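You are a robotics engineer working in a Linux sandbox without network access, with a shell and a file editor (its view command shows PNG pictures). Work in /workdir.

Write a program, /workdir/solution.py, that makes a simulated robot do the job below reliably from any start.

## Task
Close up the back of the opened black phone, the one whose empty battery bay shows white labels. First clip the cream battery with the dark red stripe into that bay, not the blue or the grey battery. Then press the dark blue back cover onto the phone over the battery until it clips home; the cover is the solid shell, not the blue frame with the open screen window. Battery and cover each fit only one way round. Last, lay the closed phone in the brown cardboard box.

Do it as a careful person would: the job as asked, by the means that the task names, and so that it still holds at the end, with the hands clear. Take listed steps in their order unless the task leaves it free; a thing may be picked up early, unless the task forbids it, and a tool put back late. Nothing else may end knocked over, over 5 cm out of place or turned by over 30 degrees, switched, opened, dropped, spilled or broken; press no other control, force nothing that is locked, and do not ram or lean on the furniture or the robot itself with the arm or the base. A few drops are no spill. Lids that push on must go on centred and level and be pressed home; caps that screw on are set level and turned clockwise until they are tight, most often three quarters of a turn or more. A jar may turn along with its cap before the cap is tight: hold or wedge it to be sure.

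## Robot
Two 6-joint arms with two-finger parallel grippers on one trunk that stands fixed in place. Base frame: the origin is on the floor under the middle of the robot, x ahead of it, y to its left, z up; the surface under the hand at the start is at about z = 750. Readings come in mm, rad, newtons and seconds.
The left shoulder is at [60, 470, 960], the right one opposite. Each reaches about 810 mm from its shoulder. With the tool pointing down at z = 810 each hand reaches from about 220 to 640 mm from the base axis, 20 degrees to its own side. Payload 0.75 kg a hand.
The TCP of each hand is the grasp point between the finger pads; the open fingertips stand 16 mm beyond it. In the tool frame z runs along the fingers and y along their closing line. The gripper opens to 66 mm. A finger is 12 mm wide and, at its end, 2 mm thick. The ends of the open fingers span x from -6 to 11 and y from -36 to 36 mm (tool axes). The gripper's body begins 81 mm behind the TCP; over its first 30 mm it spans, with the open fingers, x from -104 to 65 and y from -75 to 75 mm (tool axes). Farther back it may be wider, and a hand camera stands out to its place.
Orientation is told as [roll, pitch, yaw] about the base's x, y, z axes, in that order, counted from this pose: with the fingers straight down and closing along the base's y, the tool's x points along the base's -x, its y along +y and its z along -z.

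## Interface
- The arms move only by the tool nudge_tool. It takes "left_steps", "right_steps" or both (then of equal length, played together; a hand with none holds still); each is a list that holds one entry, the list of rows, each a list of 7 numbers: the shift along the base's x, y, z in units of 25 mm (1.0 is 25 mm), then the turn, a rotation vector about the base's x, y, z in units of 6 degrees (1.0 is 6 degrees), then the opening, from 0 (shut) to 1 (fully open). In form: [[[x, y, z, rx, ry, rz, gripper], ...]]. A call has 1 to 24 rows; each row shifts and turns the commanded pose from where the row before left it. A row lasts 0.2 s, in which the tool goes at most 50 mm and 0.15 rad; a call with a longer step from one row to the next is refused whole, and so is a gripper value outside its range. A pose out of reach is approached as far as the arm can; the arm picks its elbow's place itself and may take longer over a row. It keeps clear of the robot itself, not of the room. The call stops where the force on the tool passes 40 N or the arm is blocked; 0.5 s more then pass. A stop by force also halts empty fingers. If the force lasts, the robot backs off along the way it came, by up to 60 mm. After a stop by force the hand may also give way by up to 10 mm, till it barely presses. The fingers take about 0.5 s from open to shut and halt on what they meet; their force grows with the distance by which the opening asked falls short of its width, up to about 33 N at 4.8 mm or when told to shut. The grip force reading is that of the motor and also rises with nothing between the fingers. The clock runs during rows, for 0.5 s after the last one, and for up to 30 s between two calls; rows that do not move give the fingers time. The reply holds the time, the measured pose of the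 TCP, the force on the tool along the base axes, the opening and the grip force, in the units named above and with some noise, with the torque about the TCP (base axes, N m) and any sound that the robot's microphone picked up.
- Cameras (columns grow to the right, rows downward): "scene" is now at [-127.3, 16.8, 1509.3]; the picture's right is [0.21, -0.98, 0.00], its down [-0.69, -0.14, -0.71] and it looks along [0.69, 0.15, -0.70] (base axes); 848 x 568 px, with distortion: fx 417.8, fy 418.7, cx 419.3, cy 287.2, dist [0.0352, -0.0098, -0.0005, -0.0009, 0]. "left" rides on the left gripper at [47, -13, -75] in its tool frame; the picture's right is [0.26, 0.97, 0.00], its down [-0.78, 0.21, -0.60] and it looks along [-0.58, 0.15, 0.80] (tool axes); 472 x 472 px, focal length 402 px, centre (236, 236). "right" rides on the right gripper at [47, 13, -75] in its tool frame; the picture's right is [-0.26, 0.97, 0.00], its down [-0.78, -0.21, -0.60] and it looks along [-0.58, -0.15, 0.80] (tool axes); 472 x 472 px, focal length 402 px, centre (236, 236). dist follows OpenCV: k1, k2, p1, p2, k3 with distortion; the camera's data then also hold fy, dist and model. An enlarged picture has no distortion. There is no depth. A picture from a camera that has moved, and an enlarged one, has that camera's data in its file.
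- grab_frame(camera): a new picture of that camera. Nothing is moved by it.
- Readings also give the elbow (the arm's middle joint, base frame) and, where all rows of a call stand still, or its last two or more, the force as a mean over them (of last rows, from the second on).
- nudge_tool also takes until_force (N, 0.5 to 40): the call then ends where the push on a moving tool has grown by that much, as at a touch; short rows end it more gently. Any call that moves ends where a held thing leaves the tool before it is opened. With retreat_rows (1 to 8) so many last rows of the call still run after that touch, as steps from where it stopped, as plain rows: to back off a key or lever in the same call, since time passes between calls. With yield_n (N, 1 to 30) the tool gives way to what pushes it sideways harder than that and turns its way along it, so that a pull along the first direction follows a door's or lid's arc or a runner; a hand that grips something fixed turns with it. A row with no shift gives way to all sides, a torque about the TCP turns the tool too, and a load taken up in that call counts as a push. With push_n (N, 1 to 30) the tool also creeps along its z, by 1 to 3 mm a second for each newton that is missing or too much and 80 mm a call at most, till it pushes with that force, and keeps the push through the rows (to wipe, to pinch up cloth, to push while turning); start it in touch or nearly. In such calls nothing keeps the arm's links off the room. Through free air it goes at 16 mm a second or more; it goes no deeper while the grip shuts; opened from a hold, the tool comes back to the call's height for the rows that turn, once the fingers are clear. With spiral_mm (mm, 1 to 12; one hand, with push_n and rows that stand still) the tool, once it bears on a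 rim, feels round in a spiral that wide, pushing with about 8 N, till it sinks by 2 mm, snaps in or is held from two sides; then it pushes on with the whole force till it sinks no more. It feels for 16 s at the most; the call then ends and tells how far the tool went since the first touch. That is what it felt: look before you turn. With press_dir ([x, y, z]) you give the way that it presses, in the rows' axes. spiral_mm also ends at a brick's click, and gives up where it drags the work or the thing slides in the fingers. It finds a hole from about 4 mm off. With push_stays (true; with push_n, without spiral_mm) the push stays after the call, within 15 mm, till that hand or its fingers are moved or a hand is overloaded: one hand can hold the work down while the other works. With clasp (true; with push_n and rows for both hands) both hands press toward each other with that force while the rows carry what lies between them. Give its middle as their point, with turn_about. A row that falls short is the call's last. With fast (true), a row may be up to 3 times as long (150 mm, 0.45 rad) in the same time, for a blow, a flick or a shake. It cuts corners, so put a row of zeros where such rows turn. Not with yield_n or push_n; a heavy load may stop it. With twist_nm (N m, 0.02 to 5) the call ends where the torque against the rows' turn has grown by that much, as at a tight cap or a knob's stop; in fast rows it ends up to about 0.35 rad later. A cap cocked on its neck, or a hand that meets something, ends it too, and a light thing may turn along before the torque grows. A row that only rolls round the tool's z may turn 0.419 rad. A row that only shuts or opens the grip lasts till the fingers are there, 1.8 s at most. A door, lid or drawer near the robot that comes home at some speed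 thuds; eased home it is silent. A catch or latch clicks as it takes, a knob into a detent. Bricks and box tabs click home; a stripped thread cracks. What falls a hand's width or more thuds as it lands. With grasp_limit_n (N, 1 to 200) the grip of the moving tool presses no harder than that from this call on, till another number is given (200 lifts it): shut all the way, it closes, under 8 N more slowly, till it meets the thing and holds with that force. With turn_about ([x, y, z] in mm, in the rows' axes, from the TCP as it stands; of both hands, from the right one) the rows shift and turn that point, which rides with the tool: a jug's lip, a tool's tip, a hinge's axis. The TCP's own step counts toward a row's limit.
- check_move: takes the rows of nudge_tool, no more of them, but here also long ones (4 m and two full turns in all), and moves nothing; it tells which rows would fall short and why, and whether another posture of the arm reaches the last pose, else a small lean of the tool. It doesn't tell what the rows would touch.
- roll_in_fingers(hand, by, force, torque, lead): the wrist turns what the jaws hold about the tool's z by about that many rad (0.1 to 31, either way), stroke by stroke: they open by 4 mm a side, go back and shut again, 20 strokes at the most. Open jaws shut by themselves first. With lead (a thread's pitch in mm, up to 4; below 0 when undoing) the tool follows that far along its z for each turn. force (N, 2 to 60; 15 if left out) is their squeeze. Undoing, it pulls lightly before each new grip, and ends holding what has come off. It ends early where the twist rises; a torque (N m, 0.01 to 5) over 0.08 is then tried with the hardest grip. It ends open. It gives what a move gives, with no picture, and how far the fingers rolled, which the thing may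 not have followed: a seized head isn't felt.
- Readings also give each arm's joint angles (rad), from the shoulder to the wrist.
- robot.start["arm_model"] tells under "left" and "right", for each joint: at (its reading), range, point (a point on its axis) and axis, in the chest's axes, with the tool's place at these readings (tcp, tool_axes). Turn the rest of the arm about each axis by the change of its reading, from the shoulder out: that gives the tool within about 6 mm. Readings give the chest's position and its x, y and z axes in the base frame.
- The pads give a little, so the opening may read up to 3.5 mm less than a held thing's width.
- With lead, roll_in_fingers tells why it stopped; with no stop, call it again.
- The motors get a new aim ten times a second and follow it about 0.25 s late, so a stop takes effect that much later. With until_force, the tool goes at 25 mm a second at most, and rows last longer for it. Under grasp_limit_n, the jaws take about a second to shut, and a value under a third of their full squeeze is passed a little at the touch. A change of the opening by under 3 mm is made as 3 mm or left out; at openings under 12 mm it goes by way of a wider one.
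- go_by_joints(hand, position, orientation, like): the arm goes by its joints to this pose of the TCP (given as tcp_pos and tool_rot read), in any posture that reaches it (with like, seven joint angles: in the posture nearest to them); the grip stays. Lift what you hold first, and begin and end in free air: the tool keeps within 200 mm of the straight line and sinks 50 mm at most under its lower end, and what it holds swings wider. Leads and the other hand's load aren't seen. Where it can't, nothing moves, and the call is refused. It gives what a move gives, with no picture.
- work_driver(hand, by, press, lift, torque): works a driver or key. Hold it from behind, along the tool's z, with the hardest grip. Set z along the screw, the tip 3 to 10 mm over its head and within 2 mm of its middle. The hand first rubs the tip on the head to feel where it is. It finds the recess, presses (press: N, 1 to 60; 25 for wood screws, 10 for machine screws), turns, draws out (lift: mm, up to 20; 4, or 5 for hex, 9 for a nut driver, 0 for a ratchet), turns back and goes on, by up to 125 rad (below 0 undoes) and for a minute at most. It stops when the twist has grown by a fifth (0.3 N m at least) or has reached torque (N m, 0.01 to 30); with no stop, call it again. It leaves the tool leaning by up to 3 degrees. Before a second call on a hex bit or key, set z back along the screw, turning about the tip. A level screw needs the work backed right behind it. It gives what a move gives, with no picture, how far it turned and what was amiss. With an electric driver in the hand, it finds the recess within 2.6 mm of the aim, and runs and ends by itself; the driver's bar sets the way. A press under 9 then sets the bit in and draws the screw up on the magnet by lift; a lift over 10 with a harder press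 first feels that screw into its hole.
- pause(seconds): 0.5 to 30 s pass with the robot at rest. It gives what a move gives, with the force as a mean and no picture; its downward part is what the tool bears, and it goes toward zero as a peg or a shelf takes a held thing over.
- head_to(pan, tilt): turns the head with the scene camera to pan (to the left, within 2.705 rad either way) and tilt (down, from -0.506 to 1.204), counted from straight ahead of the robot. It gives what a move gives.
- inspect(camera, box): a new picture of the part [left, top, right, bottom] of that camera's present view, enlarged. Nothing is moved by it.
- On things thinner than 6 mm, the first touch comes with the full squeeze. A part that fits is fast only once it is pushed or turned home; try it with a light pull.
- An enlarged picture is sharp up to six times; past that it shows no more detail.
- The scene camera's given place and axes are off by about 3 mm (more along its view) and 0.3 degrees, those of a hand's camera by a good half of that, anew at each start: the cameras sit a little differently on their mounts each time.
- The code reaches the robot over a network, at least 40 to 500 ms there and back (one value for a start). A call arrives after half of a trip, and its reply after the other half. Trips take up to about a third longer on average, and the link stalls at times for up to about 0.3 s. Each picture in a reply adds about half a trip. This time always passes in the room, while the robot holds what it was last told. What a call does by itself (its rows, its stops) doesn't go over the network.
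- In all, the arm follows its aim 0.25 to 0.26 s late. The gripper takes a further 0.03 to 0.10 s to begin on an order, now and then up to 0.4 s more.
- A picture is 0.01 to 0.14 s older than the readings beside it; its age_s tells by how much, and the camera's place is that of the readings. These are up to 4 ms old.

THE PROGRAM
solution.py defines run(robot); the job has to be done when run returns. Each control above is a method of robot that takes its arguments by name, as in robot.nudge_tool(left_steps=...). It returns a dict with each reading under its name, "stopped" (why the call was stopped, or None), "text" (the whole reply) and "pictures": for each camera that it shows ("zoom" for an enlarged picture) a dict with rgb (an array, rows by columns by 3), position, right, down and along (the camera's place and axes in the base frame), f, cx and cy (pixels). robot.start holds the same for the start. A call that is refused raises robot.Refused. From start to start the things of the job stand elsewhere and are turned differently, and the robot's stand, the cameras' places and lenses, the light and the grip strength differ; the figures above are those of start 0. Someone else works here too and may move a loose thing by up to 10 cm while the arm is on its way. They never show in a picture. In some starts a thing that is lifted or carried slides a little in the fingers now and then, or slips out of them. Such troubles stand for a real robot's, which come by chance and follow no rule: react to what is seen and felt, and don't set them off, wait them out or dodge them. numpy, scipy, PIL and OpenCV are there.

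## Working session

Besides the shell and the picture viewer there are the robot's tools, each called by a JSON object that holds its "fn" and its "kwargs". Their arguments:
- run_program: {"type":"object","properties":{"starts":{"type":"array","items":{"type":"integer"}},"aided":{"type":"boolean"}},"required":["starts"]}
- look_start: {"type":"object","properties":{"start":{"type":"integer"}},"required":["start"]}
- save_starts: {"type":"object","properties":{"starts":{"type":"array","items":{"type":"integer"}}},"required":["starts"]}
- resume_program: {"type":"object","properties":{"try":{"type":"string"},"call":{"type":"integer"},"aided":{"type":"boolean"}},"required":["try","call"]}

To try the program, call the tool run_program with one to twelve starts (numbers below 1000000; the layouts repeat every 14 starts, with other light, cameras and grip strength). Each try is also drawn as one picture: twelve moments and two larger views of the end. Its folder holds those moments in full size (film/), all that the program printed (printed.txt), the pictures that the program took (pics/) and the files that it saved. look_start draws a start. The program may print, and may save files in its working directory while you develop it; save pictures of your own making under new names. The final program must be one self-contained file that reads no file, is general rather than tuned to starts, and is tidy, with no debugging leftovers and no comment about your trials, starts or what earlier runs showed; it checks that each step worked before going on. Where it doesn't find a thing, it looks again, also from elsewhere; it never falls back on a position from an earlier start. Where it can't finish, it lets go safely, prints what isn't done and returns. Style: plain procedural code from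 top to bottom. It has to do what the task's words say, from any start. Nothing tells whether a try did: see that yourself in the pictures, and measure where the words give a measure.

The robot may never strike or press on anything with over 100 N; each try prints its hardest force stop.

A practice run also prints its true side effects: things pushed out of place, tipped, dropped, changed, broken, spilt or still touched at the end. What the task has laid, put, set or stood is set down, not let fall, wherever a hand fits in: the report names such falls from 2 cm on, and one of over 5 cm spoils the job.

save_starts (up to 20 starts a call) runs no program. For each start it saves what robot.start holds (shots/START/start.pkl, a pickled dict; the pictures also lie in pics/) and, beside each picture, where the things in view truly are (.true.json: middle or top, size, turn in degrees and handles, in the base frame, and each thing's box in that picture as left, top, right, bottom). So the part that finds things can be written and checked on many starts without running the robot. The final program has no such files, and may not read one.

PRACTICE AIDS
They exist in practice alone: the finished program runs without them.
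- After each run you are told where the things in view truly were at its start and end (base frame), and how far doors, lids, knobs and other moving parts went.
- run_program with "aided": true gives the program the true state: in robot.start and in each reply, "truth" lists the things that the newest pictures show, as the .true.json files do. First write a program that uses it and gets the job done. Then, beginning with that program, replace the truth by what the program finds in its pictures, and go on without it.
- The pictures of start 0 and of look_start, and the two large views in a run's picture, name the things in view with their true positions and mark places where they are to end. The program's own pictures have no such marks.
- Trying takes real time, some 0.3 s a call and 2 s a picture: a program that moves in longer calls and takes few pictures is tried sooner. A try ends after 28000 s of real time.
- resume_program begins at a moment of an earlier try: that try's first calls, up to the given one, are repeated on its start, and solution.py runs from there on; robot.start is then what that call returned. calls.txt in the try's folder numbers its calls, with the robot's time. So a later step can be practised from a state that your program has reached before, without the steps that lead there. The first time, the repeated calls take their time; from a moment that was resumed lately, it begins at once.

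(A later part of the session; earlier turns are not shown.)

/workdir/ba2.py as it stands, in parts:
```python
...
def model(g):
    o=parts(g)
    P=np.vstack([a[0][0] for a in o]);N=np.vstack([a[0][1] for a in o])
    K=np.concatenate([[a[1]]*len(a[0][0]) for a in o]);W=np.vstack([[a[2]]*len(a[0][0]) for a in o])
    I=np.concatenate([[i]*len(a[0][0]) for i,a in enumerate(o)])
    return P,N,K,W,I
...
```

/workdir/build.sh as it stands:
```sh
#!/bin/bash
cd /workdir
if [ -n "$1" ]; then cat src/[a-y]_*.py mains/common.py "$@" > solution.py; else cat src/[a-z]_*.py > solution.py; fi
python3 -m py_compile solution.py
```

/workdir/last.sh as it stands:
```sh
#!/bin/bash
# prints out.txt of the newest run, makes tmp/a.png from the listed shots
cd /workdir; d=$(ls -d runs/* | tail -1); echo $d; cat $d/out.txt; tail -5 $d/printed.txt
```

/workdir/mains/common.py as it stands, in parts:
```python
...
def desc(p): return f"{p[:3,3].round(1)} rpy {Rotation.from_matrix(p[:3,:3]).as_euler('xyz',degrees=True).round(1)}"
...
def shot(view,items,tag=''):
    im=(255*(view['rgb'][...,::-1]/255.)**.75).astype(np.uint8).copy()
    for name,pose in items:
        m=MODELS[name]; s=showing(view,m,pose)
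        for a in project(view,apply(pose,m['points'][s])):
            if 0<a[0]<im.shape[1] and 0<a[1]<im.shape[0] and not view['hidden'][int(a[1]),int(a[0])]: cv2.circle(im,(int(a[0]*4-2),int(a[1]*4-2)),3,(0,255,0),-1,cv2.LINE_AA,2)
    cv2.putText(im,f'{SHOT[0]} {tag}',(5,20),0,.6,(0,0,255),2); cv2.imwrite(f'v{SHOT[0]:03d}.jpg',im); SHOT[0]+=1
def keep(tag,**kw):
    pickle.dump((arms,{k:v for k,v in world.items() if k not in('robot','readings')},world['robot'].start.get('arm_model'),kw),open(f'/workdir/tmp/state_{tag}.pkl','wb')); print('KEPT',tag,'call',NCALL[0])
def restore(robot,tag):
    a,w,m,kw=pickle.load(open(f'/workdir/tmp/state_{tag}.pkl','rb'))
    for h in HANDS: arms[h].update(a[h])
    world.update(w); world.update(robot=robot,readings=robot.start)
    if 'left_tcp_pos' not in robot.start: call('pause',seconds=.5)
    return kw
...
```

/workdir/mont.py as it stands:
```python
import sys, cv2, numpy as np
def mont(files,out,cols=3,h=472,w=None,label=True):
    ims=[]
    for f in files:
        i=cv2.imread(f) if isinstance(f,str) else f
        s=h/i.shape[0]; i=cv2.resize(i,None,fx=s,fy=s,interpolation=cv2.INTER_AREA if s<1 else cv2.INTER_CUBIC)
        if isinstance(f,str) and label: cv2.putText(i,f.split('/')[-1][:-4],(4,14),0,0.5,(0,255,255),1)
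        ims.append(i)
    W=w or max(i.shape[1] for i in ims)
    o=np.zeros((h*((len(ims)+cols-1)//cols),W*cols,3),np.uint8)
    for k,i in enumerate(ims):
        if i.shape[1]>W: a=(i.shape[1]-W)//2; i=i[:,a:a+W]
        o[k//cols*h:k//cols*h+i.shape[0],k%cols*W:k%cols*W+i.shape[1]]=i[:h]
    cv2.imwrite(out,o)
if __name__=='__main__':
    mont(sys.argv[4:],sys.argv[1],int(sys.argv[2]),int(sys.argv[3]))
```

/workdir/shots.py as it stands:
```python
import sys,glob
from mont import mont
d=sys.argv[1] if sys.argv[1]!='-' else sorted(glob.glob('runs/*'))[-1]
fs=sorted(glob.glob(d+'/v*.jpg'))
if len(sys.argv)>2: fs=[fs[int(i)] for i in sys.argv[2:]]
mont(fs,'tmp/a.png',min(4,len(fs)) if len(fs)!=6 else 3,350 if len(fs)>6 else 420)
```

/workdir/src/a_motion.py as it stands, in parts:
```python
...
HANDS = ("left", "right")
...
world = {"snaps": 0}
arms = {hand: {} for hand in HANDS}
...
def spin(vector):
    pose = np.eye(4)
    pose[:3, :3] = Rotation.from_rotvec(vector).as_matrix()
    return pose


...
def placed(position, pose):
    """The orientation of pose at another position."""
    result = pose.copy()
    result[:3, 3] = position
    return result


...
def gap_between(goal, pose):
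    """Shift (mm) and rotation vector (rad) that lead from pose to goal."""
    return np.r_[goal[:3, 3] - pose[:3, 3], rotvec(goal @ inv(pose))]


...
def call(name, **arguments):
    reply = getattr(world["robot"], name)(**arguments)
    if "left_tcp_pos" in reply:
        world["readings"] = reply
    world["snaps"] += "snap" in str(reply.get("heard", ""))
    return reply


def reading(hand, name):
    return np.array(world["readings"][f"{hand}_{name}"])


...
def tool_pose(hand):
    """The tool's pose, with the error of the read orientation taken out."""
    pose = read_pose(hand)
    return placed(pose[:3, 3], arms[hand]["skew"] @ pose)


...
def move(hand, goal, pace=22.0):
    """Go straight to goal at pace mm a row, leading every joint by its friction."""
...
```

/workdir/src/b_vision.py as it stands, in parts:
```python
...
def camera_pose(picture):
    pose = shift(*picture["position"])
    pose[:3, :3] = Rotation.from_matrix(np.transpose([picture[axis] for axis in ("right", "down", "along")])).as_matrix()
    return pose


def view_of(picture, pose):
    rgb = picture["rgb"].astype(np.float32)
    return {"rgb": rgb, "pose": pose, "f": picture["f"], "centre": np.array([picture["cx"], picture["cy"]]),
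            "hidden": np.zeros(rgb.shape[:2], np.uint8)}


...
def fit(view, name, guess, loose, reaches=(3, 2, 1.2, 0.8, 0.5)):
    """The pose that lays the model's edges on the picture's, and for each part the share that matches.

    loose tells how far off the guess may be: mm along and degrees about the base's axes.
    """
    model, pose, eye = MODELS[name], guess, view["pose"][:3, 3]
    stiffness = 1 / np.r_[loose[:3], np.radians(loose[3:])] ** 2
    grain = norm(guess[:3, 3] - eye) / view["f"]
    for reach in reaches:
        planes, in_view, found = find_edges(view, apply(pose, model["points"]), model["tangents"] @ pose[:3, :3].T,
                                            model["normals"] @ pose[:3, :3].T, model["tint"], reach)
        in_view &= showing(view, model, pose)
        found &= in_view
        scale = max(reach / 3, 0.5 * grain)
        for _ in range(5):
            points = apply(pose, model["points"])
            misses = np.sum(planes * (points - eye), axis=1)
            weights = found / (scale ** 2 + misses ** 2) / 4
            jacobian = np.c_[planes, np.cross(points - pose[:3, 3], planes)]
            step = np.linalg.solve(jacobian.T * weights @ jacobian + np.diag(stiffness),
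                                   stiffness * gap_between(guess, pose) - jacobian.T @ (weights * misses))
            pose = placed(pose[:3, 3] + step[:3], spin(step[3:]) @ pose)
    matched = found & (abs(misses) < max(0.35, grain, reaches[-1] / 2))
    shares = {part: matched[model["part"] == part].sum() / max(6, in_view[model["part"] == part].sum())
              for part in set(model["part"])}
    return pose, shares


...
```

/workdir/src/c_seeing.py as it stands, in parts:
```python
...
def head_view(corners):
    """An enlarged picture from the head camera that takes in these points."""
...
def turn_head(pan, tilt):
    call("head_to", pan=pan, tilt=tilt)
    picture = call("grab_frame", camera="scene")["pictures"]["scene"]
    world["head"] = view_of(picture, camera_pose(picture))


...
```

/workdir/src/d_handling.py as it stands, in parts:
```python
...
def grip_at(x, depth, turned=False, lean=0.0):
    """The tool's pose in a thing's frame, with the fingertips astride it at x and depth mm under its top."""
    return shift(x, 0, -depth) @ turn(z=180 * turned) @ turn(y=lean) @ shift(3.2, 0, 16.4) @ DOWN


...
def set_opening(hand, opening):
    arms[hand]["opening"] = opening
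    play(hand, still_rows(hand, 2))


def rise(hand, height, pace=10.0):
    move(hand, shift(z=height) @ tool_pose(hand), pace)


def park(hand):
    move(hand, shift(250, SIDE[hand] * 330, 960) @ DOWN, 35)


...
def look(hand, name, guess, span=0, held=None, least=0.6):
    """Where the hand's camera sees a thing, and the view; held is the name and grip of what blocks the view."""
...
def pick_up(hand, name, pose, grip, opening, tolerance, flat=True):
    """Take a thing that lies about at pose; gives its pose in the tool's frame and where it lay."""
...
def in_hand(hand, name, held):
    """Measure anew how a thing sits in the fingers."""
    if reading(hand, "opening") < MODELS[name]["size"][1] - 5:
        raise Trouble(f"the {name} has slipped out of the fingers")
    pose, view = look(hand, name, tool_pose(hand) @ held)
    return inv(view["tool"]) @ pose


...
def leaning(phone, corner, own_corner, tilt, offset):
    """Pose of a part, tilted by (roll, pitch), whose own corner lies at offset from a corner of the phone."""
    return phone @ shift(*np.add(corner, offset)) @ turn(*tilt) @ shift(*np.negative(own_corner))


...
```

```bash
cd /workdir && ./build.sh mains/flow1.py && cat runs/016*/printed.txt | tail -20
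```

```text
Traceback (most recent call last):
  File "solution.py", line 691, in run
    test(robot)
    ~~~~^^^^^^^
  File "solution.py", line 714, in test
    move(h,before(h,pose((4,-2.5*s,0)),35),20)
    ~~~~^^^^^^^^^^^^^^^^^^^^^^^^^^^^^^^^^^^^^^
  File "solution.py", line 201, in move
    play(hand, rows_between(hand, commands) + still_rows(hand, 1))
    ~~~~^^^^^^^^^^^^^^^^^^^^^^^^^^^^^^^^^^^^^^^^^^^^^^^^^^^^^^^^^^
  File "solution.py", line 177, in play
    raise Trouble(f"the {hand} arm was stopped: {stopped}")
<run_path>.Trouble: the right arm was stopped: stopped in row 6 (right hand): the held thing left the tool; the commanded pose is now the measured one
```

{"fn": "run_program", "kwargs": {"starts": [17], "aided": true}}

```text
start 17: the program ran to its end; ended at 108 s after 85 calls; force stops 0; side effects: none; picture: runs/018_start17/film.png
truly, at the start (base frame, mm): opened keypad phone middle [313.0, 17.0, 756.0], turned 64.0 degrees; box for repaired phones top [581.0, -29.0, 752.0], turned 102.0 degrees; cream phone battery middle [350.0, -100.0, 788.0], turned 90.0 degrees; phone back cover middle [350.0, 150.0, 781.0], turned 90.0 degrees; small transformer middle [354.0, -101.0, 767.0], turned 90.0 degrees; solder wire spool middle [366.0, 150.0, 763.0], turned 90.0 degrees; hot air heat knob middle [419.0, -252.0, 808.0], turned to -0.0 degrees (shut -120.0, open 120.0); hot air switch middle [424.0, -295.0, 807.0], turned to 12.0 degrees (shut 12.0, open -12.0); hot air station middle [495.0, -266.0, 817.0], turned -90.0 degrees; hot air station flex middle [463.0, 118.0, 757.0]; hot air handpiece middle [534.0, -188.0, 795.0], turned -180.0 degrees; grey phone battery middle [495.0, 200.0, 753.0], turned 172.0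 degrees; hot air cradle middle [543.0, -188.0, 780.0], turned 90.0 degrees; hot air station plug middle [460.0, 350.0, 783.0], turned 90.0 degrees; blue phone battery middle [555.0, 175.0, 753.0], turned -160.0 degrees; box for repaired phones middle [581.0, -29.0, 780.0], turned 102.0 degrees
truly, at the end (base frame, mm): opened keypad phone middle [279.0, 16.0, 756.0], turned -1.0 degrees; box for repaired phones top [581.0, -29.0, 752.0], turned 102.0 degrees; hot air switch middle [424.0, -295.0, 807.0], turned to 12.0 degrees (shut 12.0, open -12.0); green flux lid middle [280.0, 480.0, 771.0], turned 90.0 degrees; hot air heat knob middle [419.0, -252.0, 808.0], turned to -0.0 degrees (shut -120.0, open 120.0); flux jar middle [280.0, 480.0, 762.0], turned 90.0 degrees; hot air station plug middle [460.0, 350.0, 783.0], turned 90.0 degrees; phone back cover middle [350.0, 150.0, 781.0], turned 90.0 degrees; solder wire spool middle [366.0, 150.0, 763.0], turned 90.0 degrees; hot air station middle [495.0, -266.0, 817.0], turned -90.0 degrees; charging hub plug middle [460.0, 447.0, 783.0], turned 90.0 degrees; small transformer middle [354.0, -100.0, 767.0], turned 90.0 degrees; parts tray middle [280.0, 600.0, 759.0], turned 90.0 degrees; black phone charger middle [460.0, 544.0, 792.0], turned 90.0 degrees; grey phone battery middle [495.0, 200.0, 753.0], turned 172.0 degrees; hot air station flex middle [463.0, 118.0, 757.0]
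truly, parts that move: hot air heat knob turns from -120 (shut) to 120 (open) degrees: -0 at the start, -0 to -0 on the way, -0 at the end; hot air switch turns from 12 (shut) to -12 (open) degrees: 12 at the start, 12 to 12 on the way, 12 at the end
```

```bash
cd /workdir && ./last.sh; python3 shots.py - 11 12 13 14 15 16 17 18 19 20 21 22 23 24
```

```text
runs/018_start17
[318.1  13.1 760.7] rpy [ -0.3  -0.1 -26.1] [ 356.  -103.4  790.1] rpy [-0.1 -0.1  0. ] [353.8 145.6 784.9] rpy [0.2 0.1 0.3]
  [0] #10 phone [314.3  21.9 760.4] rpy [ -0.   -1.3 -28.2] bay:1.00 body:1.00 label:1.00 plates:1.00
  [1] #12 phone [312.1  21.9 760.6] rpy [ -0.    0.1 -26. ] bay:1.00 body:0.98 label:1.00 plates:1.00
  [2] #14 phone [311.8  21.9 760.5] rpy [ -0.    0.2 -26. ] bay:1.00 body:0.98 label:1.00 plates:1.00
  [3] #16 phone [312.   21.7 760.3] rpy [ -0.    0.2 -26. ] bay:1.00 body:0.95 label:1.00 plates:1.00
   miss [-0.3 -0.3  0.2]
  [4] #19 phone [312.   23.5 783.2] rpy [  0.3   0.3 -26.1] bay:1.00 body:0.99 label:1.00 plates:1.00
held [-0.4 -0.1  0.2] rpy [-0.3  0.1  0.1]
  [5] #21 phone [270.6  11.8 783.2] rpy [  1.2  -1.7 -89.9] bay:0.91 body:1.00 label:1.00 plates:1.00
   press [-3.3 -6.   4.4] [271.9  16.3 771.1]
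   press [1.8 4.6 9.6] [271.9  16.2 770.6]
  [6] #27 phone [272.6  19.1 760.3] rpy [ -0.8   1.2 -90.1] bay:1.00 body:1.00 label:1.00 plates:1.00
  [7] #32 battery [349.2 -95.1 789.7] rpy [ 1.5 -0.3  0.5] body:0.81 cap:1.00 stripe:0.78
  [8] #34 battery [348.8 -96.5 789.5] rpy [-1.  -0.4 -0. ] body:0.87 cap:1.00 stripe:1.00
  [9] #36 battery [348.7 -96.7 789.9] rpy [-1.1 -0.6  0.1] body:1.00 cap:1.00 stripe:1.00
  [10] #38 battery [348.7 -96.3 789.9] rpy [-1.1 -0.4  0.1] body:1.00 cap:1.00 stripe:1.00
   miss [-0.4 -0.4  1.5]
  [11] #41 battery [349.  -96.7 789.6] rpy [-0.9 -0.4 -0. ] body:1.00 cap:1.00 stripe:1.00
  [12] #43 battery [348.7 -96.6 789.8] rpy [-1.2 -0.5  0. ] body:1.00 cap:1.00 stripe:1.00
  [13] #45 battery [348.7 -96.2 789.9] rpy [-1.2 -0.4  0.1] body:1.00 cap:1.00 stripe:1.00
   miss [-1.5 -1.1 -0.9]
  [14] #48 battery [348.8 -96.6 789.7] rpy [-1.  -0.4 -0. ] body:1.00 cap:1.00 stripe:1.00
  [15] #50 battery [348.8 -96.6 789.7] rpy [-1.2 -0.5  0. ] body:1.00 cap:1.00 stripe:1.00
  [16] #52 battery [348.7 -96.5 789.7] rpy [-1.2 -0.4  0.1] body:1.00 cap:1.00 stripe:1.00
   miss [-1.5 -0.7 -0.1]
  [17] #55 battery [348.6 -96.3 811.6] rpy [-2.4 -0.2 -0.1] body:1.00 cap:1.00 stripe:1.00
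held [-1.4 -0.1 -0.5] rpy [ 1.1 -0.2  0.1]
  [18] #57 battery [271.7 -21.9 801.2] rpy [ -4.1  -6.7 -89.5] body:1.00 cap:1.00 stripe:1.00
  [19] #58 phone body [272.2  17.1 758.9] rpy [ -1.2   0.8 -90.3] body:1.00
KEPT bat call 58
heard 0
  [20] #60 phone body [272.4  17.3 758.7] rpy [ -1.4   0.7 -90.2] body:1.00
  [21] #62 phone body [271.8  18.  759.6] rpy [ -1.2  -0.2 -90.5] body:1.00
  [22] #64 battery [270.9  -5.8 766. ] rpy [ -4.9  -5.2 -90.2] body:1.00 cap:1.00 stripe:1.00
  [23] #65 phone body [271.7  18.7 759.7] rpy [ -0.7  -1.1 -90.5] body:0.99
(4, -2.5, -3) corner [ 3.6 -1.7 -2.3] [24.6 -0.7  5.9] rpy [-4.2 -4.1  0.2] phone moved [-0.8 -0.1  0.2] rpy [ 0.6 -0.8 -0.1] [ -7.9 -17.    2.9]
  [24] #67 battery [274.5  -6.6 765.5] rpy [ -5.1  -5.5 -90.1] body:1.00 cap:1.00 stripe:1.00
  [25] #68 phone body [273.7  18.5 759.5] rpy [ -1.1  -0.9 -90.2] body:1.00
(4, 1.5, -3.5) corner [ 4.2 -0.1 -2.7] [25.1  0.8  5.6] rpy [-4.  -4.7  0. ] phone moved [-0.5  1.8 -0. ] rpy [ 0.1 -0.6  0.2] [ -8.6 -17.5   2.9]
  [26] #70 battery [274.8  -1.9 764.5] rpy [ -5.1  -5.3 -90.2] body:1.00 cap:1.00 stripe:1.00
  [27] #71 phone body [274.1  22.6 759.6] rpy [ -1.1  -0.8 -89.9] body:1.00
(-2, 1.5, -4) corner [ 3.7 -0.1 -3.7] [24.5  0.6  4.5] rpy [-3.9 -4.5 -0.4] phone moved [-4.6  2.2  0.1] rpy [ 0.1 -0.6  0.5] [ -7.  -19.4   6.1]
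  [28] #74 loaded phone [278.5  21.5 757.4] rpy [ -0.9   2.7 -90.7] body:0.79 cap:1.00 stripe:0.55
  [29] #75 battery [278.1  -1.1 762.2] rpy [ -1.3  -8.1 -90.3] body:1.00 cap:1.00 stripe:1.00
battery in phone [22.4 -0.2  5.9] rpy [ -0.5 -10.9   0.3]
   press [ 7.6 17.  -2.3] [278.4   0.6 776.4]
   press [ 5.  11.1  1.6] [278.3   0.3 776.4]
   # 80 99.0 None ['heard: snap']
   press [ 7.6 16.8  7.6] [278.2   0.1 776.3]
snap True
  [30] #83 loaded phone [277.3  20.3 760.4] rpy [ -1.6  -0.5 -90.5] body:1.00 cap:1.00 stripe:1.00
KEPT cov call 85
```

View /workdir/tmp/a.png

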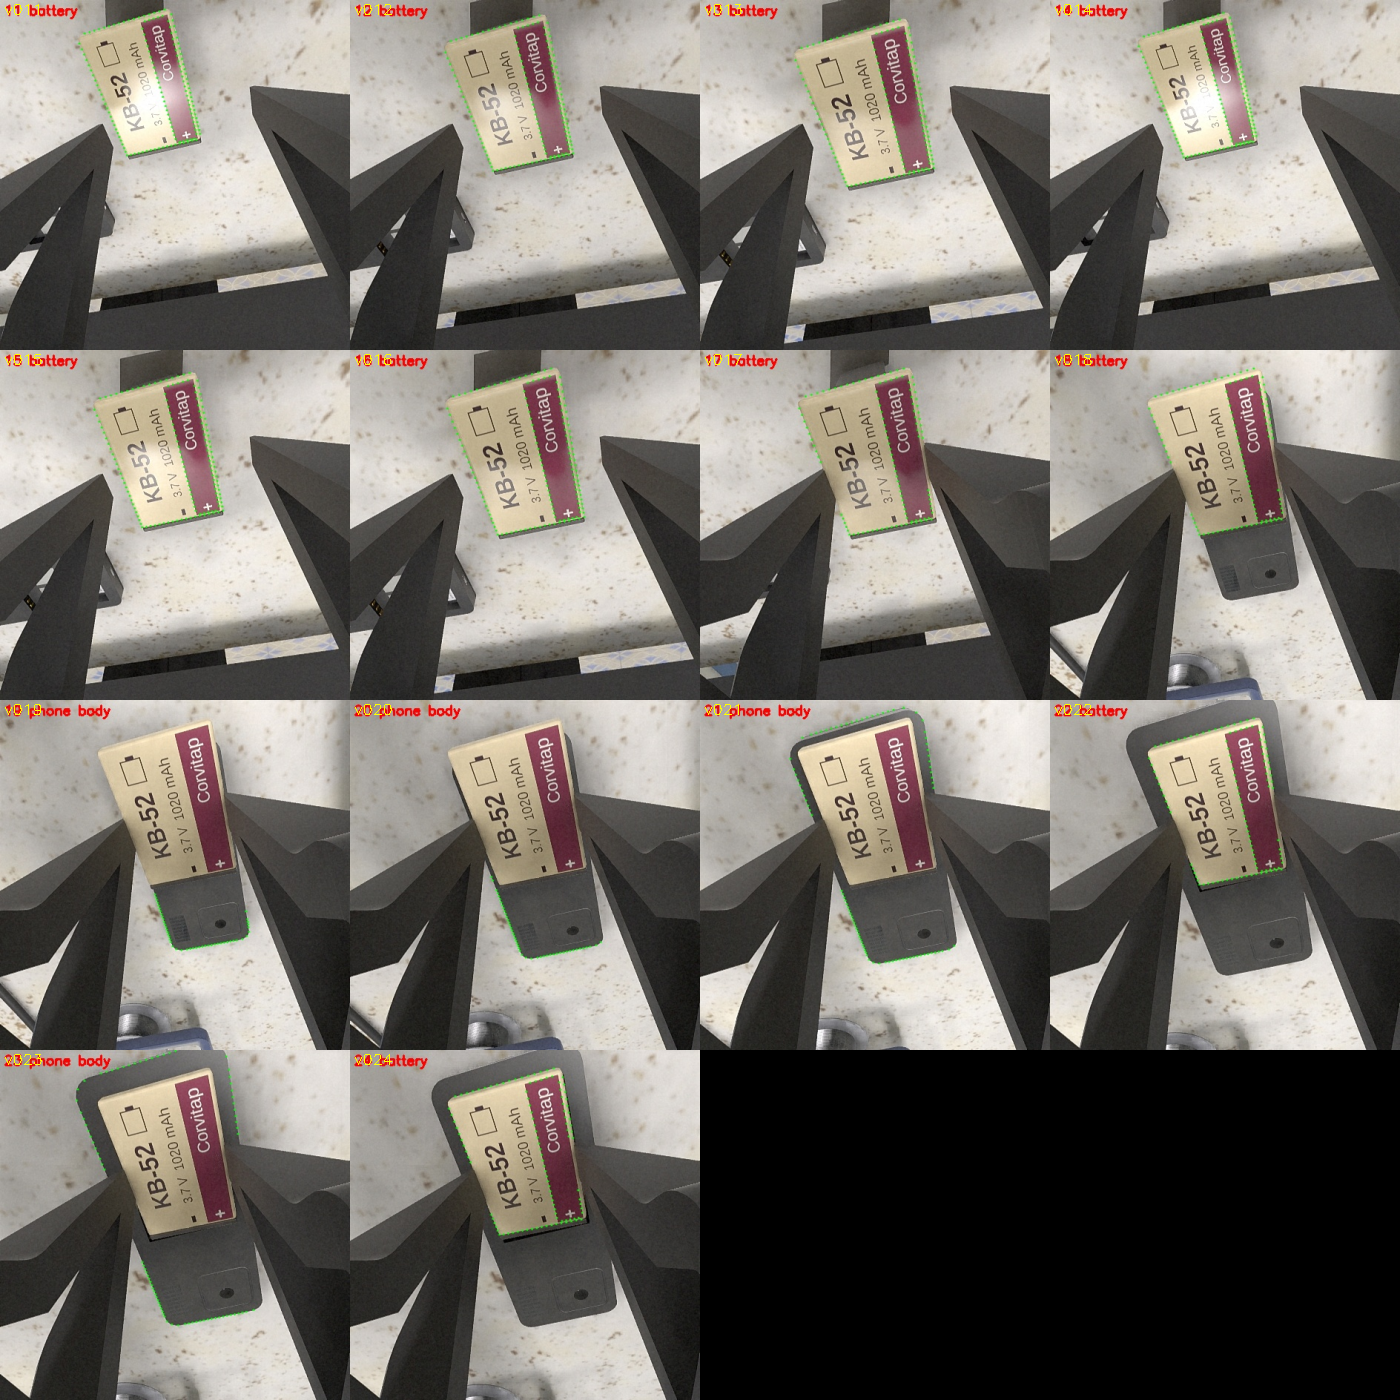

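```bash
cd /workdir && python3 shots.py - 26 28 29 30
```

```text
(no output)
```

View /workdir/tmp/a.png

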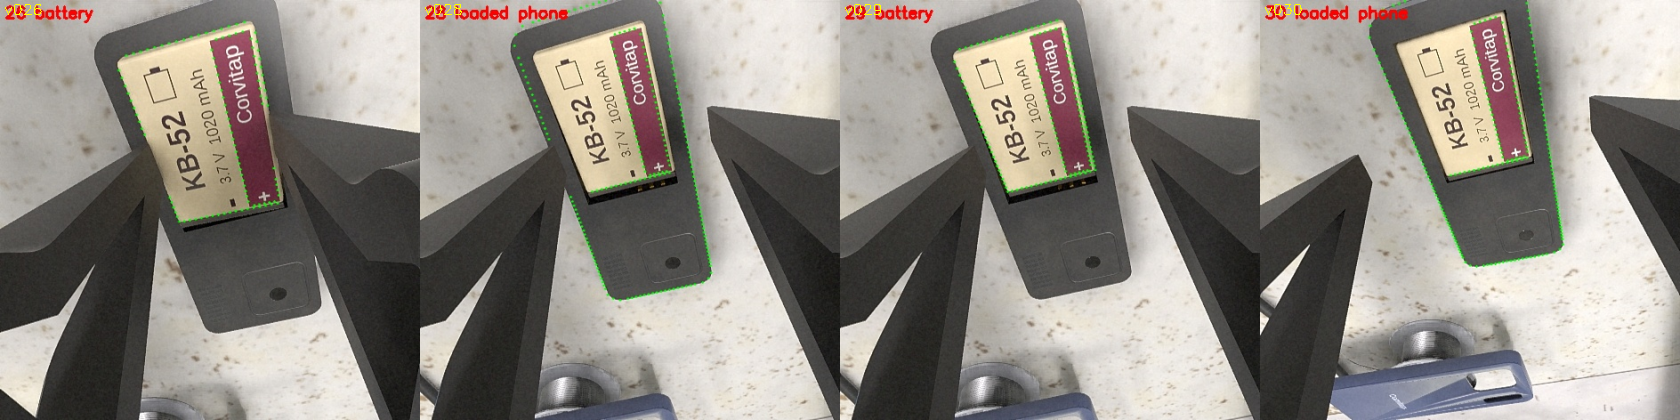

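```bash
cd /workdir
cat > mains/cov1.py <<'E'
def test(robot):
    kw=restore(robot,'cov'); phone,cover=kw['phone'],kw['cover']
    h='left'
    grip=grip_at(0,5)
    held,lay=pick_up(h,'cover',cover,grip,66,(4,2.5,1.2))
    print('held',desc(inv(held)@inv(grip)),reading(h,'opening'))
    s=1
    pose=lambda off,tilt=(-7*s,-3):leaning(phone,(-57,23.5*s,0),(-57.5,24*s,-7),tilt,off)@inv(held)
    keep('cov2',phone=phone,held=held)
    for off in ((15,30,30),(-15,35,25),(30,0,25),(0,-35,25)):
        move(h,pose(off),20)
        held=in_hand(h,'cover',held)
        try: p,_=look(h,'loaded phone',phone,15,('cover',held),0)
        except Trouble as e: print(e)
E
./build.sh mains/cov1.py
```

```text
(no output)
```

{"fn": "resume_program", "kwargs": {"try": "018_start17", "call": 85}}

```text
start 17: the program crashed; ended at 112 s after 3 calls; force stops 0; side effects: none; picture: runs/019_start17/film.png
truly, at the start (base frame, mm): opened keypad phone middle [313.0, 17.0, 756.0], turned 64.0 degrees; box for repaired phones top [581.0, -29.0, 752.0], turned 102.0 degrees; cream phone battery middle [350.0, -100.0, 788.0], turned 90.0 degrees; phone back cover middle [350.0, 150.0, 781.0], turned 90.0 degrees; small transformer middle [354.0, -101.0, 767.0], turned 90.0 degrees; solder wire spool middle [366.0, 150.0, 763.0], turned 90.0 degrees; hot air heat knob middle [419.0, -252.0, 808.0], turned to -0.0 degrees (shut -120.0, open 120.0); hot air switch middle [424.0, -295.0, 807.0], turned to 12.0 degrees (shut 12.0, open -12.0); hot air station middle [495.0, -266.0, 817.0], turned -90.0 degrees; hot air station flex middle [463.0, 118.0, 757.0]; hot air handpiece middle [534.0, -188.0, 795.0], turned -180.0 degrees; grey phone battery middle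 [495.0, 200.0, 753.0], turned 172.0 degrees; hot air cradle middle [543.0, -188.0, 780.0], turned 90.0 degrees; hot air station plug middle [460.0, 350.0, 783.0], turned 90.0 degrees; blue phone battery middle [555.0, 175.0, 753.0], turned -160.0 degrees; box for repaired phones middle [581.0, -29.0, 780.0], turned 102.0 degrees
truly, at the end (base frame, mm): opened keypad phone middle [279.0, 16.0, 756.0], turned -1.0 degrees; box for repaired phones top [581.0, -29.0, 752.0], turned 102.0 degrees; phone back cover middle [350.0, 150.0, 781.0], turned 90.0 degrees; solder wire spool middle [366.0, 150.0, 763.0], turned 90.0 degrees; hot air station flex middle [463.0, 118.0, 757.0]; grey phone battery middle [495.0, 200.0, 753.0], turned 172.0 degrees; cream phone battery middle [279.0, -6.0, 758.0], turned 0.0 degrees; blue phone battery middle [555.0, 175.0, 753.0], turned -160.0 degrees; hot air station plug middle [460.0, 350.0, 783.0], turned 90.0 degrees; hot air switch middle [424.0, -295.0, 807.0], turned to 12.0 degrees (shut 12.0, open -12.0); hot air heat knob middle [419.0, -252.0, 808.0], turned to -0.0 degrees (shut -120.0, open 120.0); small transformer middle [354.0, -100.0, 767.0], turned 90.0 degrees; hot air station middle [495.0, -266.0, 817.0], turned -90.0 degrees; charging hub plug middle [460.0, 447.0, 783.0], turned 90.0 degrees; box for repaired phones middle [581.0, -29.0, 780.0], turned 102.0 degrees; green flux lid middle [280.0, 480.0, 771.0], turned 90.0 degrees
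truly, parts that move: hot air heat knob turns from -120 (shut) to 120 (open) degrees: -0 at the start, -0 to -0 on the way, -0 at the end; hot air switch turns from 12 (shut) to -12 (open) degrees: 12 at the start, 12 to 12 on the way, 12 at the end
Traceback (most recent call last):
  File "solution.py", line 691, in run
    test(robot)
    ~~~~^^^^^^^
  File "solution.py", line 696, in test
    held,lay=pick_up(h,'cover',cover,grip,66,(4,2.5,1.2))
             ~~~~~~~^^^^^^^^^^^^^^^^^^^^^^^^^^^^^^^^^^^^^
  File "solution.py", line 608, in pick_up
    seen, view = look(hand, name, pose, 20)
                 ~~~~^^^^^^^^^^^^^^^^^^^^^^
  File "solution.py", line 600, in look
    raise Trouble(f"the {name} is not where the {hand} hand expects it")
<run_path>.Trouble: the cover is not where the left hand expects it
```

```bash
cd /workdir && ./last.sh; python3 shots.py -
```

```text
runs/019_start17
  [0] #3 cover [346.2 147.3 788.5] rpy [-2.   1.2  0.7] body:0.96 windows:0.00
    seen, view = look(hand, name, pose, 20)
                 ~~~~^^^^^^^^^^^^^^^^^^^^^^
  File "solution.py", line 600, in look
    raise Trouble(f"the {name} is not where the {hand} hand expects it")
<run_path>.Trouble: the cover is not where the left hand expects it
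```

View /workdir/tmp/a.png

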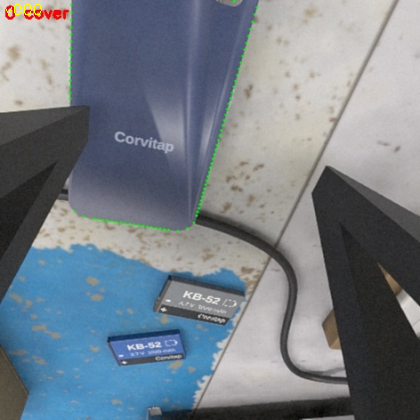

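```bash
cd /workdir && python3 - <<'E'
import re
p='src/b_vision.py'; s=open(p).read()
old=s[s.index("    shares = {part: matched"):s.index("    return pose, shares")]
new='''    shares = {}
    for part in set(model["part"]):
        visible = in_view[model["part"] == part].sum()
        if part == "body" or visible >= 12:
            shares[part] = matched[model["part"] == part].sum() / max(20 if part == "body" else 1, visible)
'''
s=s.replace(old,new).replace("and for each part the share that matches.","and for each part in view the share that matches.")
open(p,'w').write(s)
E
./build.sh mains/cov1.py
```

```text
(no output)
```

{"fn": "resume_program", "kwargs": {"try": "018_start17", "call": 85}}

```text
start 17: the program crashed; ended at 126 s after 13 calls; force stops 0; side effects: none; picture: runs/020_start17/film.png
truly, at the start (base frame, mm): opened keypad phone middle [313.0, 17.0, 756.0], turned 64.0 degrees; box for repaired phones top [581.0, -29.0, 752.0], turned 102.0 degrees; cream phone battery middle [350.0, -100.0, 788.0], turned 90.0 degrees; phone back cover middle [350.0, 150.0, 781.0], turned 90.0 degrees; small transformer middle [354.0, -101.0, 767.0], turned 90.0 degrees; solder wire spool middle [366.0, 150.0, 763.0], turned 90.0 degrees; hot air heat knob middle [419.0, -252.0, 808.0], turned to -0.0 degrees (shut -120.0, open 120.0); hot air switch middle [424.0, -295.0, 807.0], turned to 12.0 degrees (shut 12.0, open -12.0); hot air station middle [495.0, -266.0, 817.0], turned -90.0 degrees; hot air station flex middle [463.0, 118.0, 757.0]; hot air handpiece middle [534.0, -188.0, 795.0], turned -180.0 degrees; grey phone battery middle [495.0, 200.0, 753.0], turned 172.0 degrees; hot air cradle middle [543.0, -188.0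, 780.0], turned 90.0 degrees; hot air station plug middle [460.0, 350.0, 783.0], turned 90.0 degrees; blue phone battery middle [555.0, 175.0, 753.0], turned -160.0 degrees; box for repaired phones middle [581.0, -29.0, 780.0], turned 102.0 degrees
truly, at the end (base frame, mm): opened keypad phone middle [279.0, 16.0, 756.0], turned -1.0 degrees; box for repaired phones top [581.0, -29.0, 752.0], turned 102.0 degrees; phone back cover middle [311.0, 35.0, 759.0], turned 10.0 degrees; cream phone battery middle [279.0, -6.0, 758.0], turned 0.0 degrees; small transformer middle [354.0, -100.0, 767.0], turned 90.0 degrees; solder wire spool middle [366.0, 150.0, 763.0], turned 90.0 degrees; hot air station flex middle [463.0, 118.0, 757.0]; hot air switch middle [424.0, -295.0, 807.0], turned to 12.0 degrees (shut 12.0, open -12.0); hot air heat knob middle [419.0, -252.0, 808.0], turned to -0.0 degrees (shut -120.0, open 120.0); grey phone battery middle [495.0, 200.0, 753.0], turned 172.0 degrees; box for repaired phones middle [581.0, -29.0, 780.0], turned 102.0 degrees; blue phone battery middle [555.0, 175.0, 753.0], turned -160.0 degrees; hot air station middle [495.0, -266.0, 817.0], turned -90.0 degrees; hot air cradle middle [543.0, -188.0, 780.0], turned 90.0 degrees; hot air handpiece middle [534.0, -188.0, 795.0], turned -180.0 degrees; hot air station plug middle [460.0, 350.0, 783.0], turned 90.0 degrees
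truly, parts that move: hot air heat knob turns from -120 (shut) to 120 (open) degrees: -0 at the start, -0 to -0 on the way, -0 at the end; hot air switch turns from 12 (shut) to -12 (open) degrees: 12 at the start, 12 to 12 on the way, 12 at the end
Traceback (most recent call last):
  File "solution.py", line 694, in run
    test(robot)
    ~~~~^^^^^^^
  File "solution.py", line 705, in test
    move(h,pose(off),20)
    ~~~~^^^^^^^^^^^^^^^^
  File "solution.py", line 201, in move
    play(hand, rows_between(hand, commands) + still_rows(hand, 1))
    ~~~~^^^^^^^^^^^^^^^^^^^^^^^^^^^^^^^^^^^^^^^^^^^^^^^^^^^^^^^^^^
  File "solution.py", line 177, in play
    raise Trouble(f"the {hand} arm was stopped: {stopped}")
<run_path>.Trouble: the left arm was stopped: stopped in row 16 (left hand): the held thing left the tool; the commanded pose is now the measured one
```

```bash
cd /workdir && ./last.sh; python3 shots.py -
```

```text
runs/020_start17
  [0] #3 cover [346.2 147.3 788.5] rpy [-2.   1.2  0.7] body:0.96
  [1] #5 cover [348.7 149.  787.7] rpy [0.  0.8 0.5] body:0.90 windows:1.00
  [2] #7 cover [349.1 148.7 787.8] rpy [0.2 0.7 0.6] body:0.93 windows:1.00
  [3] #9 cover [349.2 148.5 787.8] rpy [0.4 0.6 0.6] body:0.93 windows:1.00
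   miss [ 0.6 -1.2  0.6]
  [4] #12 cover [349.4 146.2 809.7] rpy [ 0.4 -0.2  0.3] body:0.68 windows:1.00
held [0.7 0.1 0.3] rpy [-0.3  0.8  0.1] 50.8
KEPT cov2 call 12
   # 13 126.1 stopped in row 16 (left hand): the held thing left the tool; the commanded pose is now the measured one ['stopped in row 16 (left hand): the held thing left the tool; the commanded pose is now the measured one']
    play(hand, rows_between(hand, commands) + still_rows(hand, 1))
    ~~~~^^^^^^^^^^^^^^^^^^^^^^^^^^^^^^^^^^^^^^^^^^^^^^^^^^^^^^^^^^
  File "solution.py", line 177, in play
    raise Trouble(f"the {hand} arm was stopped: {stopped}")
<run_path>.Trouble: the left arm was stopped: stopped in row 16 (left hand): the held thing left the tool; the commanded pose is now the measured one
```

View /workdir/tmp/a.png

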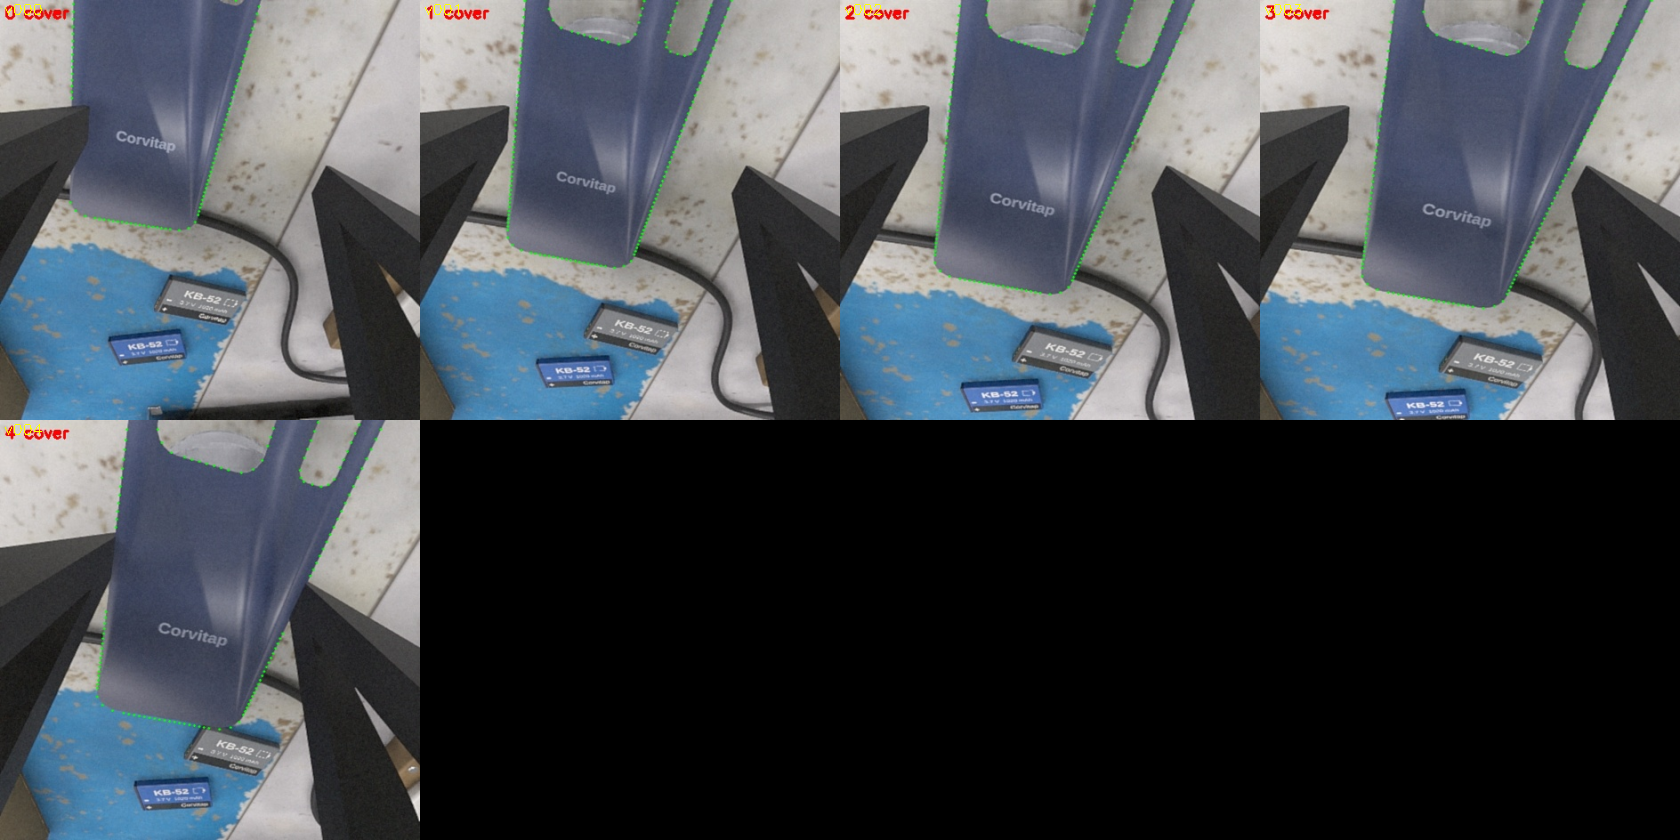

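```bash
cd /workdir && cat > mains/cov2.py <<'E'
def test(robot):
    kw=restore(robot,'cov2'); phone,held=kw['phone'],kw['held']
    h='left'; grip=grip_at(0,5)
    def rep():
        nonlocal held
        held=in_hand(h,'cover',held); print('held',desc(inv(held)@inv(grip)),reading(h,'opening'),reading(h,'grip_force'),world['readings']['time'])
    rep()
    call('pause',seconds=5); rep()
    s=1
    pose=lambda off,tilt=(-7*s,-3):leaning(phone,(-57,23.5*s,0),(-57.5,24*s,-7),tilt,off)@inv(held)
    a=tool_pose(h); b=pose((15,30,30)); g=gap_between(b,a)
    print(desc(a),desc(b))
    for k in range(1,7):
        move(h,placed(a[:3,3]+g[:3]*k/6,spin(g[3:]*k/6)@a),20); rep()
E
./build.sh mains/cov2.py; ls runs/020*/film
```

```text
00_104s.png
01_104s.png
02_112s.png
03_112s.png
04_112s.png
05_118s.png
06_118s.png
07_126s.png
08_126s.png
09_126s.png
10_126s.png
11_126s.png
```

{"fn": "resume_program", "kwargs": {"try": "020_start17", "call": 97}}

```text
start 17: the program crashed; ended at 136 s after 10 calls; force stops 0; side effects: none; picture: runs/021_start17/film.png
truly, at the start (base frame, mm): opened keypad phone middle [313.0, 17.0, 756.0], turned 64.0 degrees; box for repaired phones top [581.0, -29.0, 752.0], turned 102.0 degrees; cream phone battery middle [350.0, -100.0, 788.0], turned 90.0 degrees; phone back cover middle [350.0, 150.0, 781.0], turned 90.0 degrees; small transformer middle [354.0, -101.0, 767.0], turned 90.0 degrees; solder wire spool middle [366.0, 150.0, 763.0], turned 90.0 degrees; hot air heat knob middle [419.0, -252.0, 808.0], turned to -0.0 degrees (shut -120.0, open 120.0); hot air switch middle [424.0, -295.0, 807.0], turned to 12.0 degrees (shut 12.0, open -12.0); hot air station middle [495.0, -266.0, 817.0],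 turned -90.0 degrees; hot air station flex middle [463.0, 118.0, 757.0]; hot air handpiece middle [534.0, -188.0, 795.0], turned -180.0 degrees; grey phone battery middle [495.0, 200.0, 753.0], turned 172.0 degrees; hot air cradle middle [543.0, -188.0, 780.0], turned 90.0 degrees; hot air station plug middle [460.0, 350.0, 783.0], turned 90.0 degrees; blue phone battery middle [555.0, 175.0, 753.0], turned -160.0 degrees; box for repaired phones middle [581.0, -29.0, 780.0], turned 102.0 degrees
truly, at the end (base frame, mm): opened keypad phone middle [279.0, 16.0, 756.0], turned -1.0 degrees; phone back cover middle [326.0, 61.0, 759.0], turned 32.0 degrees; cream phone battery middle [279.0, -6.0, 758.0], turned 0.0 degrees; solder wire spool middle [366.0, 150.0, 763.0], turned 90.0 degrees; hot air station flex middle [463.0, 118.0, 757.0]; small transformer middle [354.0, -100.0, 767.0], turned 90.0 degrees; grey phone battery middle [495.0, 200.0, 753.0], turned 172.0 degrees; hot air switch middle [424.0, -295.0, 807.0], turned to 12.0 degrees (shut 12.0, open -12.0); hot air heat knob middle [419.0, -252.0, 808.0], turned to -0.0 degrees (shut -120.0, open 120.0); blue phone battery middle [555.0, 175.0, 753.0], turned -160.0 degrees; box for repaired phones middle [581.0, -29.0, 780.0], turned 102.0 degrees; hot air station middle [495.0, -266.0, 817.0], turned -90.0 degrees; hot air handpiece middle [534.0, -188.0, 795.0], turned -180.0 degrees; hot air cradle middle [543.0, -188.0, 780.0], turned 90.0 degrees; hot air station plug middle [460.0, 350.0, 783.0], turned 90.0 degrees; cream socket adaptor middle [689.0, 233.0, 841.0], turned 80.0 degrees
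truly, parts that move: hot air heat knob turns from -120 (shut) to 120 (open) degrees: -0 at the start, -0 to -0 on the way, -0 at the end; hot air switch turns from 12 (shut) to -12 (open) degrees: 12 at the start, 12 to 12 on the way, 12 at the end
Traceback (most recent call last):
  File "solution.py", line 694, in run
    test(robot)
    ~~~~^^^^^^^
  File "solution.py", line 708, in test
    move(h,placed(a[:3,3]+g[:3]*k/6,spin(g[3:]*k/6)@a),20); rep()
    ~~~~^^^^^^^^^^^^^^^^^^^^^^^^^^^^^^^^^^^^^^^^^^^^^^^^^^
  File "solution.py", line 201, in move
    play(hand, rows_between(hand, commands) + still_rows(hand, 1))
    ~~~~^^^^^^^^^^^^^^^^^^^^^^^^^^^^^^^^^^^^^^^^^^^^^^^^^^^^^^^^^^
  File "solution.py", line 177, in play
    raise Trouble(f"the {hand} arm was stopped: {stopped}")
<run_path>.Trouble: the left arm was stopped: stopped in row 4 (left hand): the held thing left the tool; the commanded pose is now the measured one
```

```bash
cd /workdir && ./last.sh; tail -4 runs/020*/calls.txt
```

```text
runs/021_start17
  [0] #1 cover [349.4 145.6 810.5] rpy [-0.2 -2.  -0.4] body:0.61 windows:1.00
held [ 0.7  0.4 -0.6] rpy [0.3 2.5 0.8] 50.8 32.9 121.7
  [1] #3 cover [350.8 143.7 813.4] rpy [ 2.  -4.6 -1.6] body:0.59 windows:0.83
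held [ 0.4  1.1 -1.3] rpy [-2.   4.9  1.7] 50.8 32.8 127.8
[354.4 145.  823.2] rpy [-179.9   -0.3 -179.8] [312.1   1.4 812.2] rpy [-169.3   -1.7   90.7]
  [2] #5 cover [342.2 125.  807.4] rpy [ -1.    2.4 -14.2] body:0.86 windows:1.00
held [0.7 0.1 0.5] rpy [-0.5  0.2 -0.1] 50.8 32.6 129.6
  [3] #7 cover [335.4  98.9 808.4] rpy [ -3.3   2.8 -29.3] body:0.87 windows:1.00
held [0.8 0.1 0.4] rpy [-0.2  0.1 -0.1] 50.8 33.0 131.4
  [4] #9 cover [327.8  75.2 805.8] rpy [ -5.4   3.6 -44.2] body:0.93 windows:1.00
held [0.8 0.1 0.3] rpy [-0.3 -0.  -0.2] 50.8 32.9 133.2
   # 10 135.7 stopped in row 4 (left hand): the held thing left the tool; the commanded pose is now the measured one ['stopped in row 4 (left hand): the held thing left the tool; the commanded pose is now the measured one']
    play(hand, rows_between(hand, commands) + still_rows(hand, 1))
    ~~~~^^^^^^^^^^^^^^^^^^^^^^^^^^^^^^^^^^^^^^^^^^^^^^^^^^^^^^^^^^
  File "solution.py", line 177, in play
    raise Trouble(f"the {hand} arm was stopped: {stopped}")
<run_path>.Trouble: the left arm was stopped: stopped in row 4 (left hand): the held thing left the tool; the commanded pose is now the measured one
95 119.8 s nudge_tool
96 121.5 s nudge_tool
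97 121.7 s grab_frame
98 126.1 s nudge_tool
```

```bash
cd /workdir && cat > mains/peek.py <<'E'
def test(robot):
    world.update(robot=robot,readings=robot.start)
    for h in HANDS: arms[h].update(skew=np.eye(4),lead=np.zeros(6),opening=66.)
    for h in HANDS:
        print(reading(h,'opening'),desc(tool_pose(h)))
        p=call('grab_frame',camera=h)['pictures'][h]; shot(view_of(p,camera_pose(p)),[])
    for h in HANDS:
        set_opening(h,66); rise(h,40); park(h)
    turn_head(0,1.)
    v=head_view([[230,-120,750],[230,170,750],[420,0,790]]); shot(v,[])
E
./build.sh mains/peek.py
```

```text
(no output)
```

{"fn": "resume_program", "kwargs": {"try": "020_start17", "call": 98}}

```text
start 17: the program ran to its end; ended at 139 s after 11 calls; force stops 0; side effects: none; picture: runs/022_start17/film.png
truly, at the start (base frame, mm): opened keypad phone middle [313.0, 17.0, 756.0], turned 64.0 degrees; box for repaired phones top [581.0, -29.0, 752.0], turned 102.0 degrees; cream phone battery middle [350.0, -100.0, 788.0], turned 90.0 degrees; phone back cover middle [350.0, 150.0, 781.0], turned 90.0 degrees; small transformer middle [354.0, -101.0, 767.0], turned 90.0 degrees; solder wire spool middle [366.0, 150.0, 763.0], turned 90.0 degrees; hot air heat knob middle [419.0, -252.0, 808.0], turned to -0.0 degrees (shut -120.0, open 120.0); hot air switch middle [424.0, -295.0, 807.0], turned to 12.0 degrees (shut 12.0, open -12.0); hot air station middle [495.0, -266.0, 817.0], turned -90.0 degrees; hot air station flex middle [463.0, 118.0, 757.0]; hot air handpiece middle [534.0, -188.0, 795.0], turned -180.0 degrees; grey phone battery middle [495.0, 200.0, 753.0], turned 172.0 degrees; hot air cradle middle [543.0, -188.0, 780.0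], turned 90.0 degrees; hot air station plug middle [460.0, 350.0, 783.0], turned 90.0 degrees; blue phone battery middle [555.0, 175.0, 753.0], turned -160.0 degrees; box for repaired phones middle [581.0, -29.0, 780.0], turned 102.0 degrees
truly, at the end (base frame, mm): opened keypad phone middle [279.0, 16.0, 756.0], turned -1.0 degrees; box for repaired phones top [581.0, -29.0, 752.0], turned 102.0 degrees; hot air switch middle [424.0, -295.0, 807.0], turned to 12.0 degrees (shut 12.0, open -12.0); hot air heat knob middle [419.0, -252.0, 808.0], turned to -0.0 degrees (shut -120.0, open 120.0); green flux lid middle [280.0, 480.0, 771.0], turned 90.0 degrees; flux jar middle [280.0, 480.0, 762.0], turned 90.0 degrees; hot air station plug middle [460.0, 350.0, 783.0], turned 90.0 degrees; solder wire spool middle [366.0, 150.0, 763.0], turned 90.0 degrees; hot air station middle [495.0, -266.0, 817.0], turned -90.0 degrees; charging hub plug middle [460.0, 447.0, 783.0], turned 90.0 degrees; small transformer middle [354.0, -100.0, 767.0], turned 90.0 degrees; parts tray middle [280.0, 600.0, 759.0], turned 90.0 degrees; phone back cover middle [331.0, 67.0, 759.0], turned 19.0 degrees; grey phone battery middle [495.0, 200.0, 753.0], turned 172.0 degrees; hot air station flex middle [463.0, 118.0, 757.0]; hot air handpiece middle [534.0, -188.0, 795.0], turned -180.0 degrees
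truly, parts that move: hot air heat knob turns from -120 (shut) to 120 (open) degrees: -0 at the start, -0 to -0 on the way, -0 at the end; hot air switch turns from 12 (shut) to -12 (open) degrees: 12 at the start, 12 to 12 on the way, 12 at the end
```

```bash
cd /workdir && ./last.sh; python3 -c "
from mont import mont
import glob
d=sorted(glob.glob('runs/*'))[-1]
mont([d+'/v000.jpg',d+'/v002.jpg',glob.glob('runs/021*/film/11*')[0]],'tmp/a.png',3,560)"
```

```text
runs/022_start17
0.0 [321.   38.5 813.6] rpy [-169.6    0.   111.8]
66.0 [ 249.  -327.   969.9] rpy [-179.5    2.3  178.4]
```

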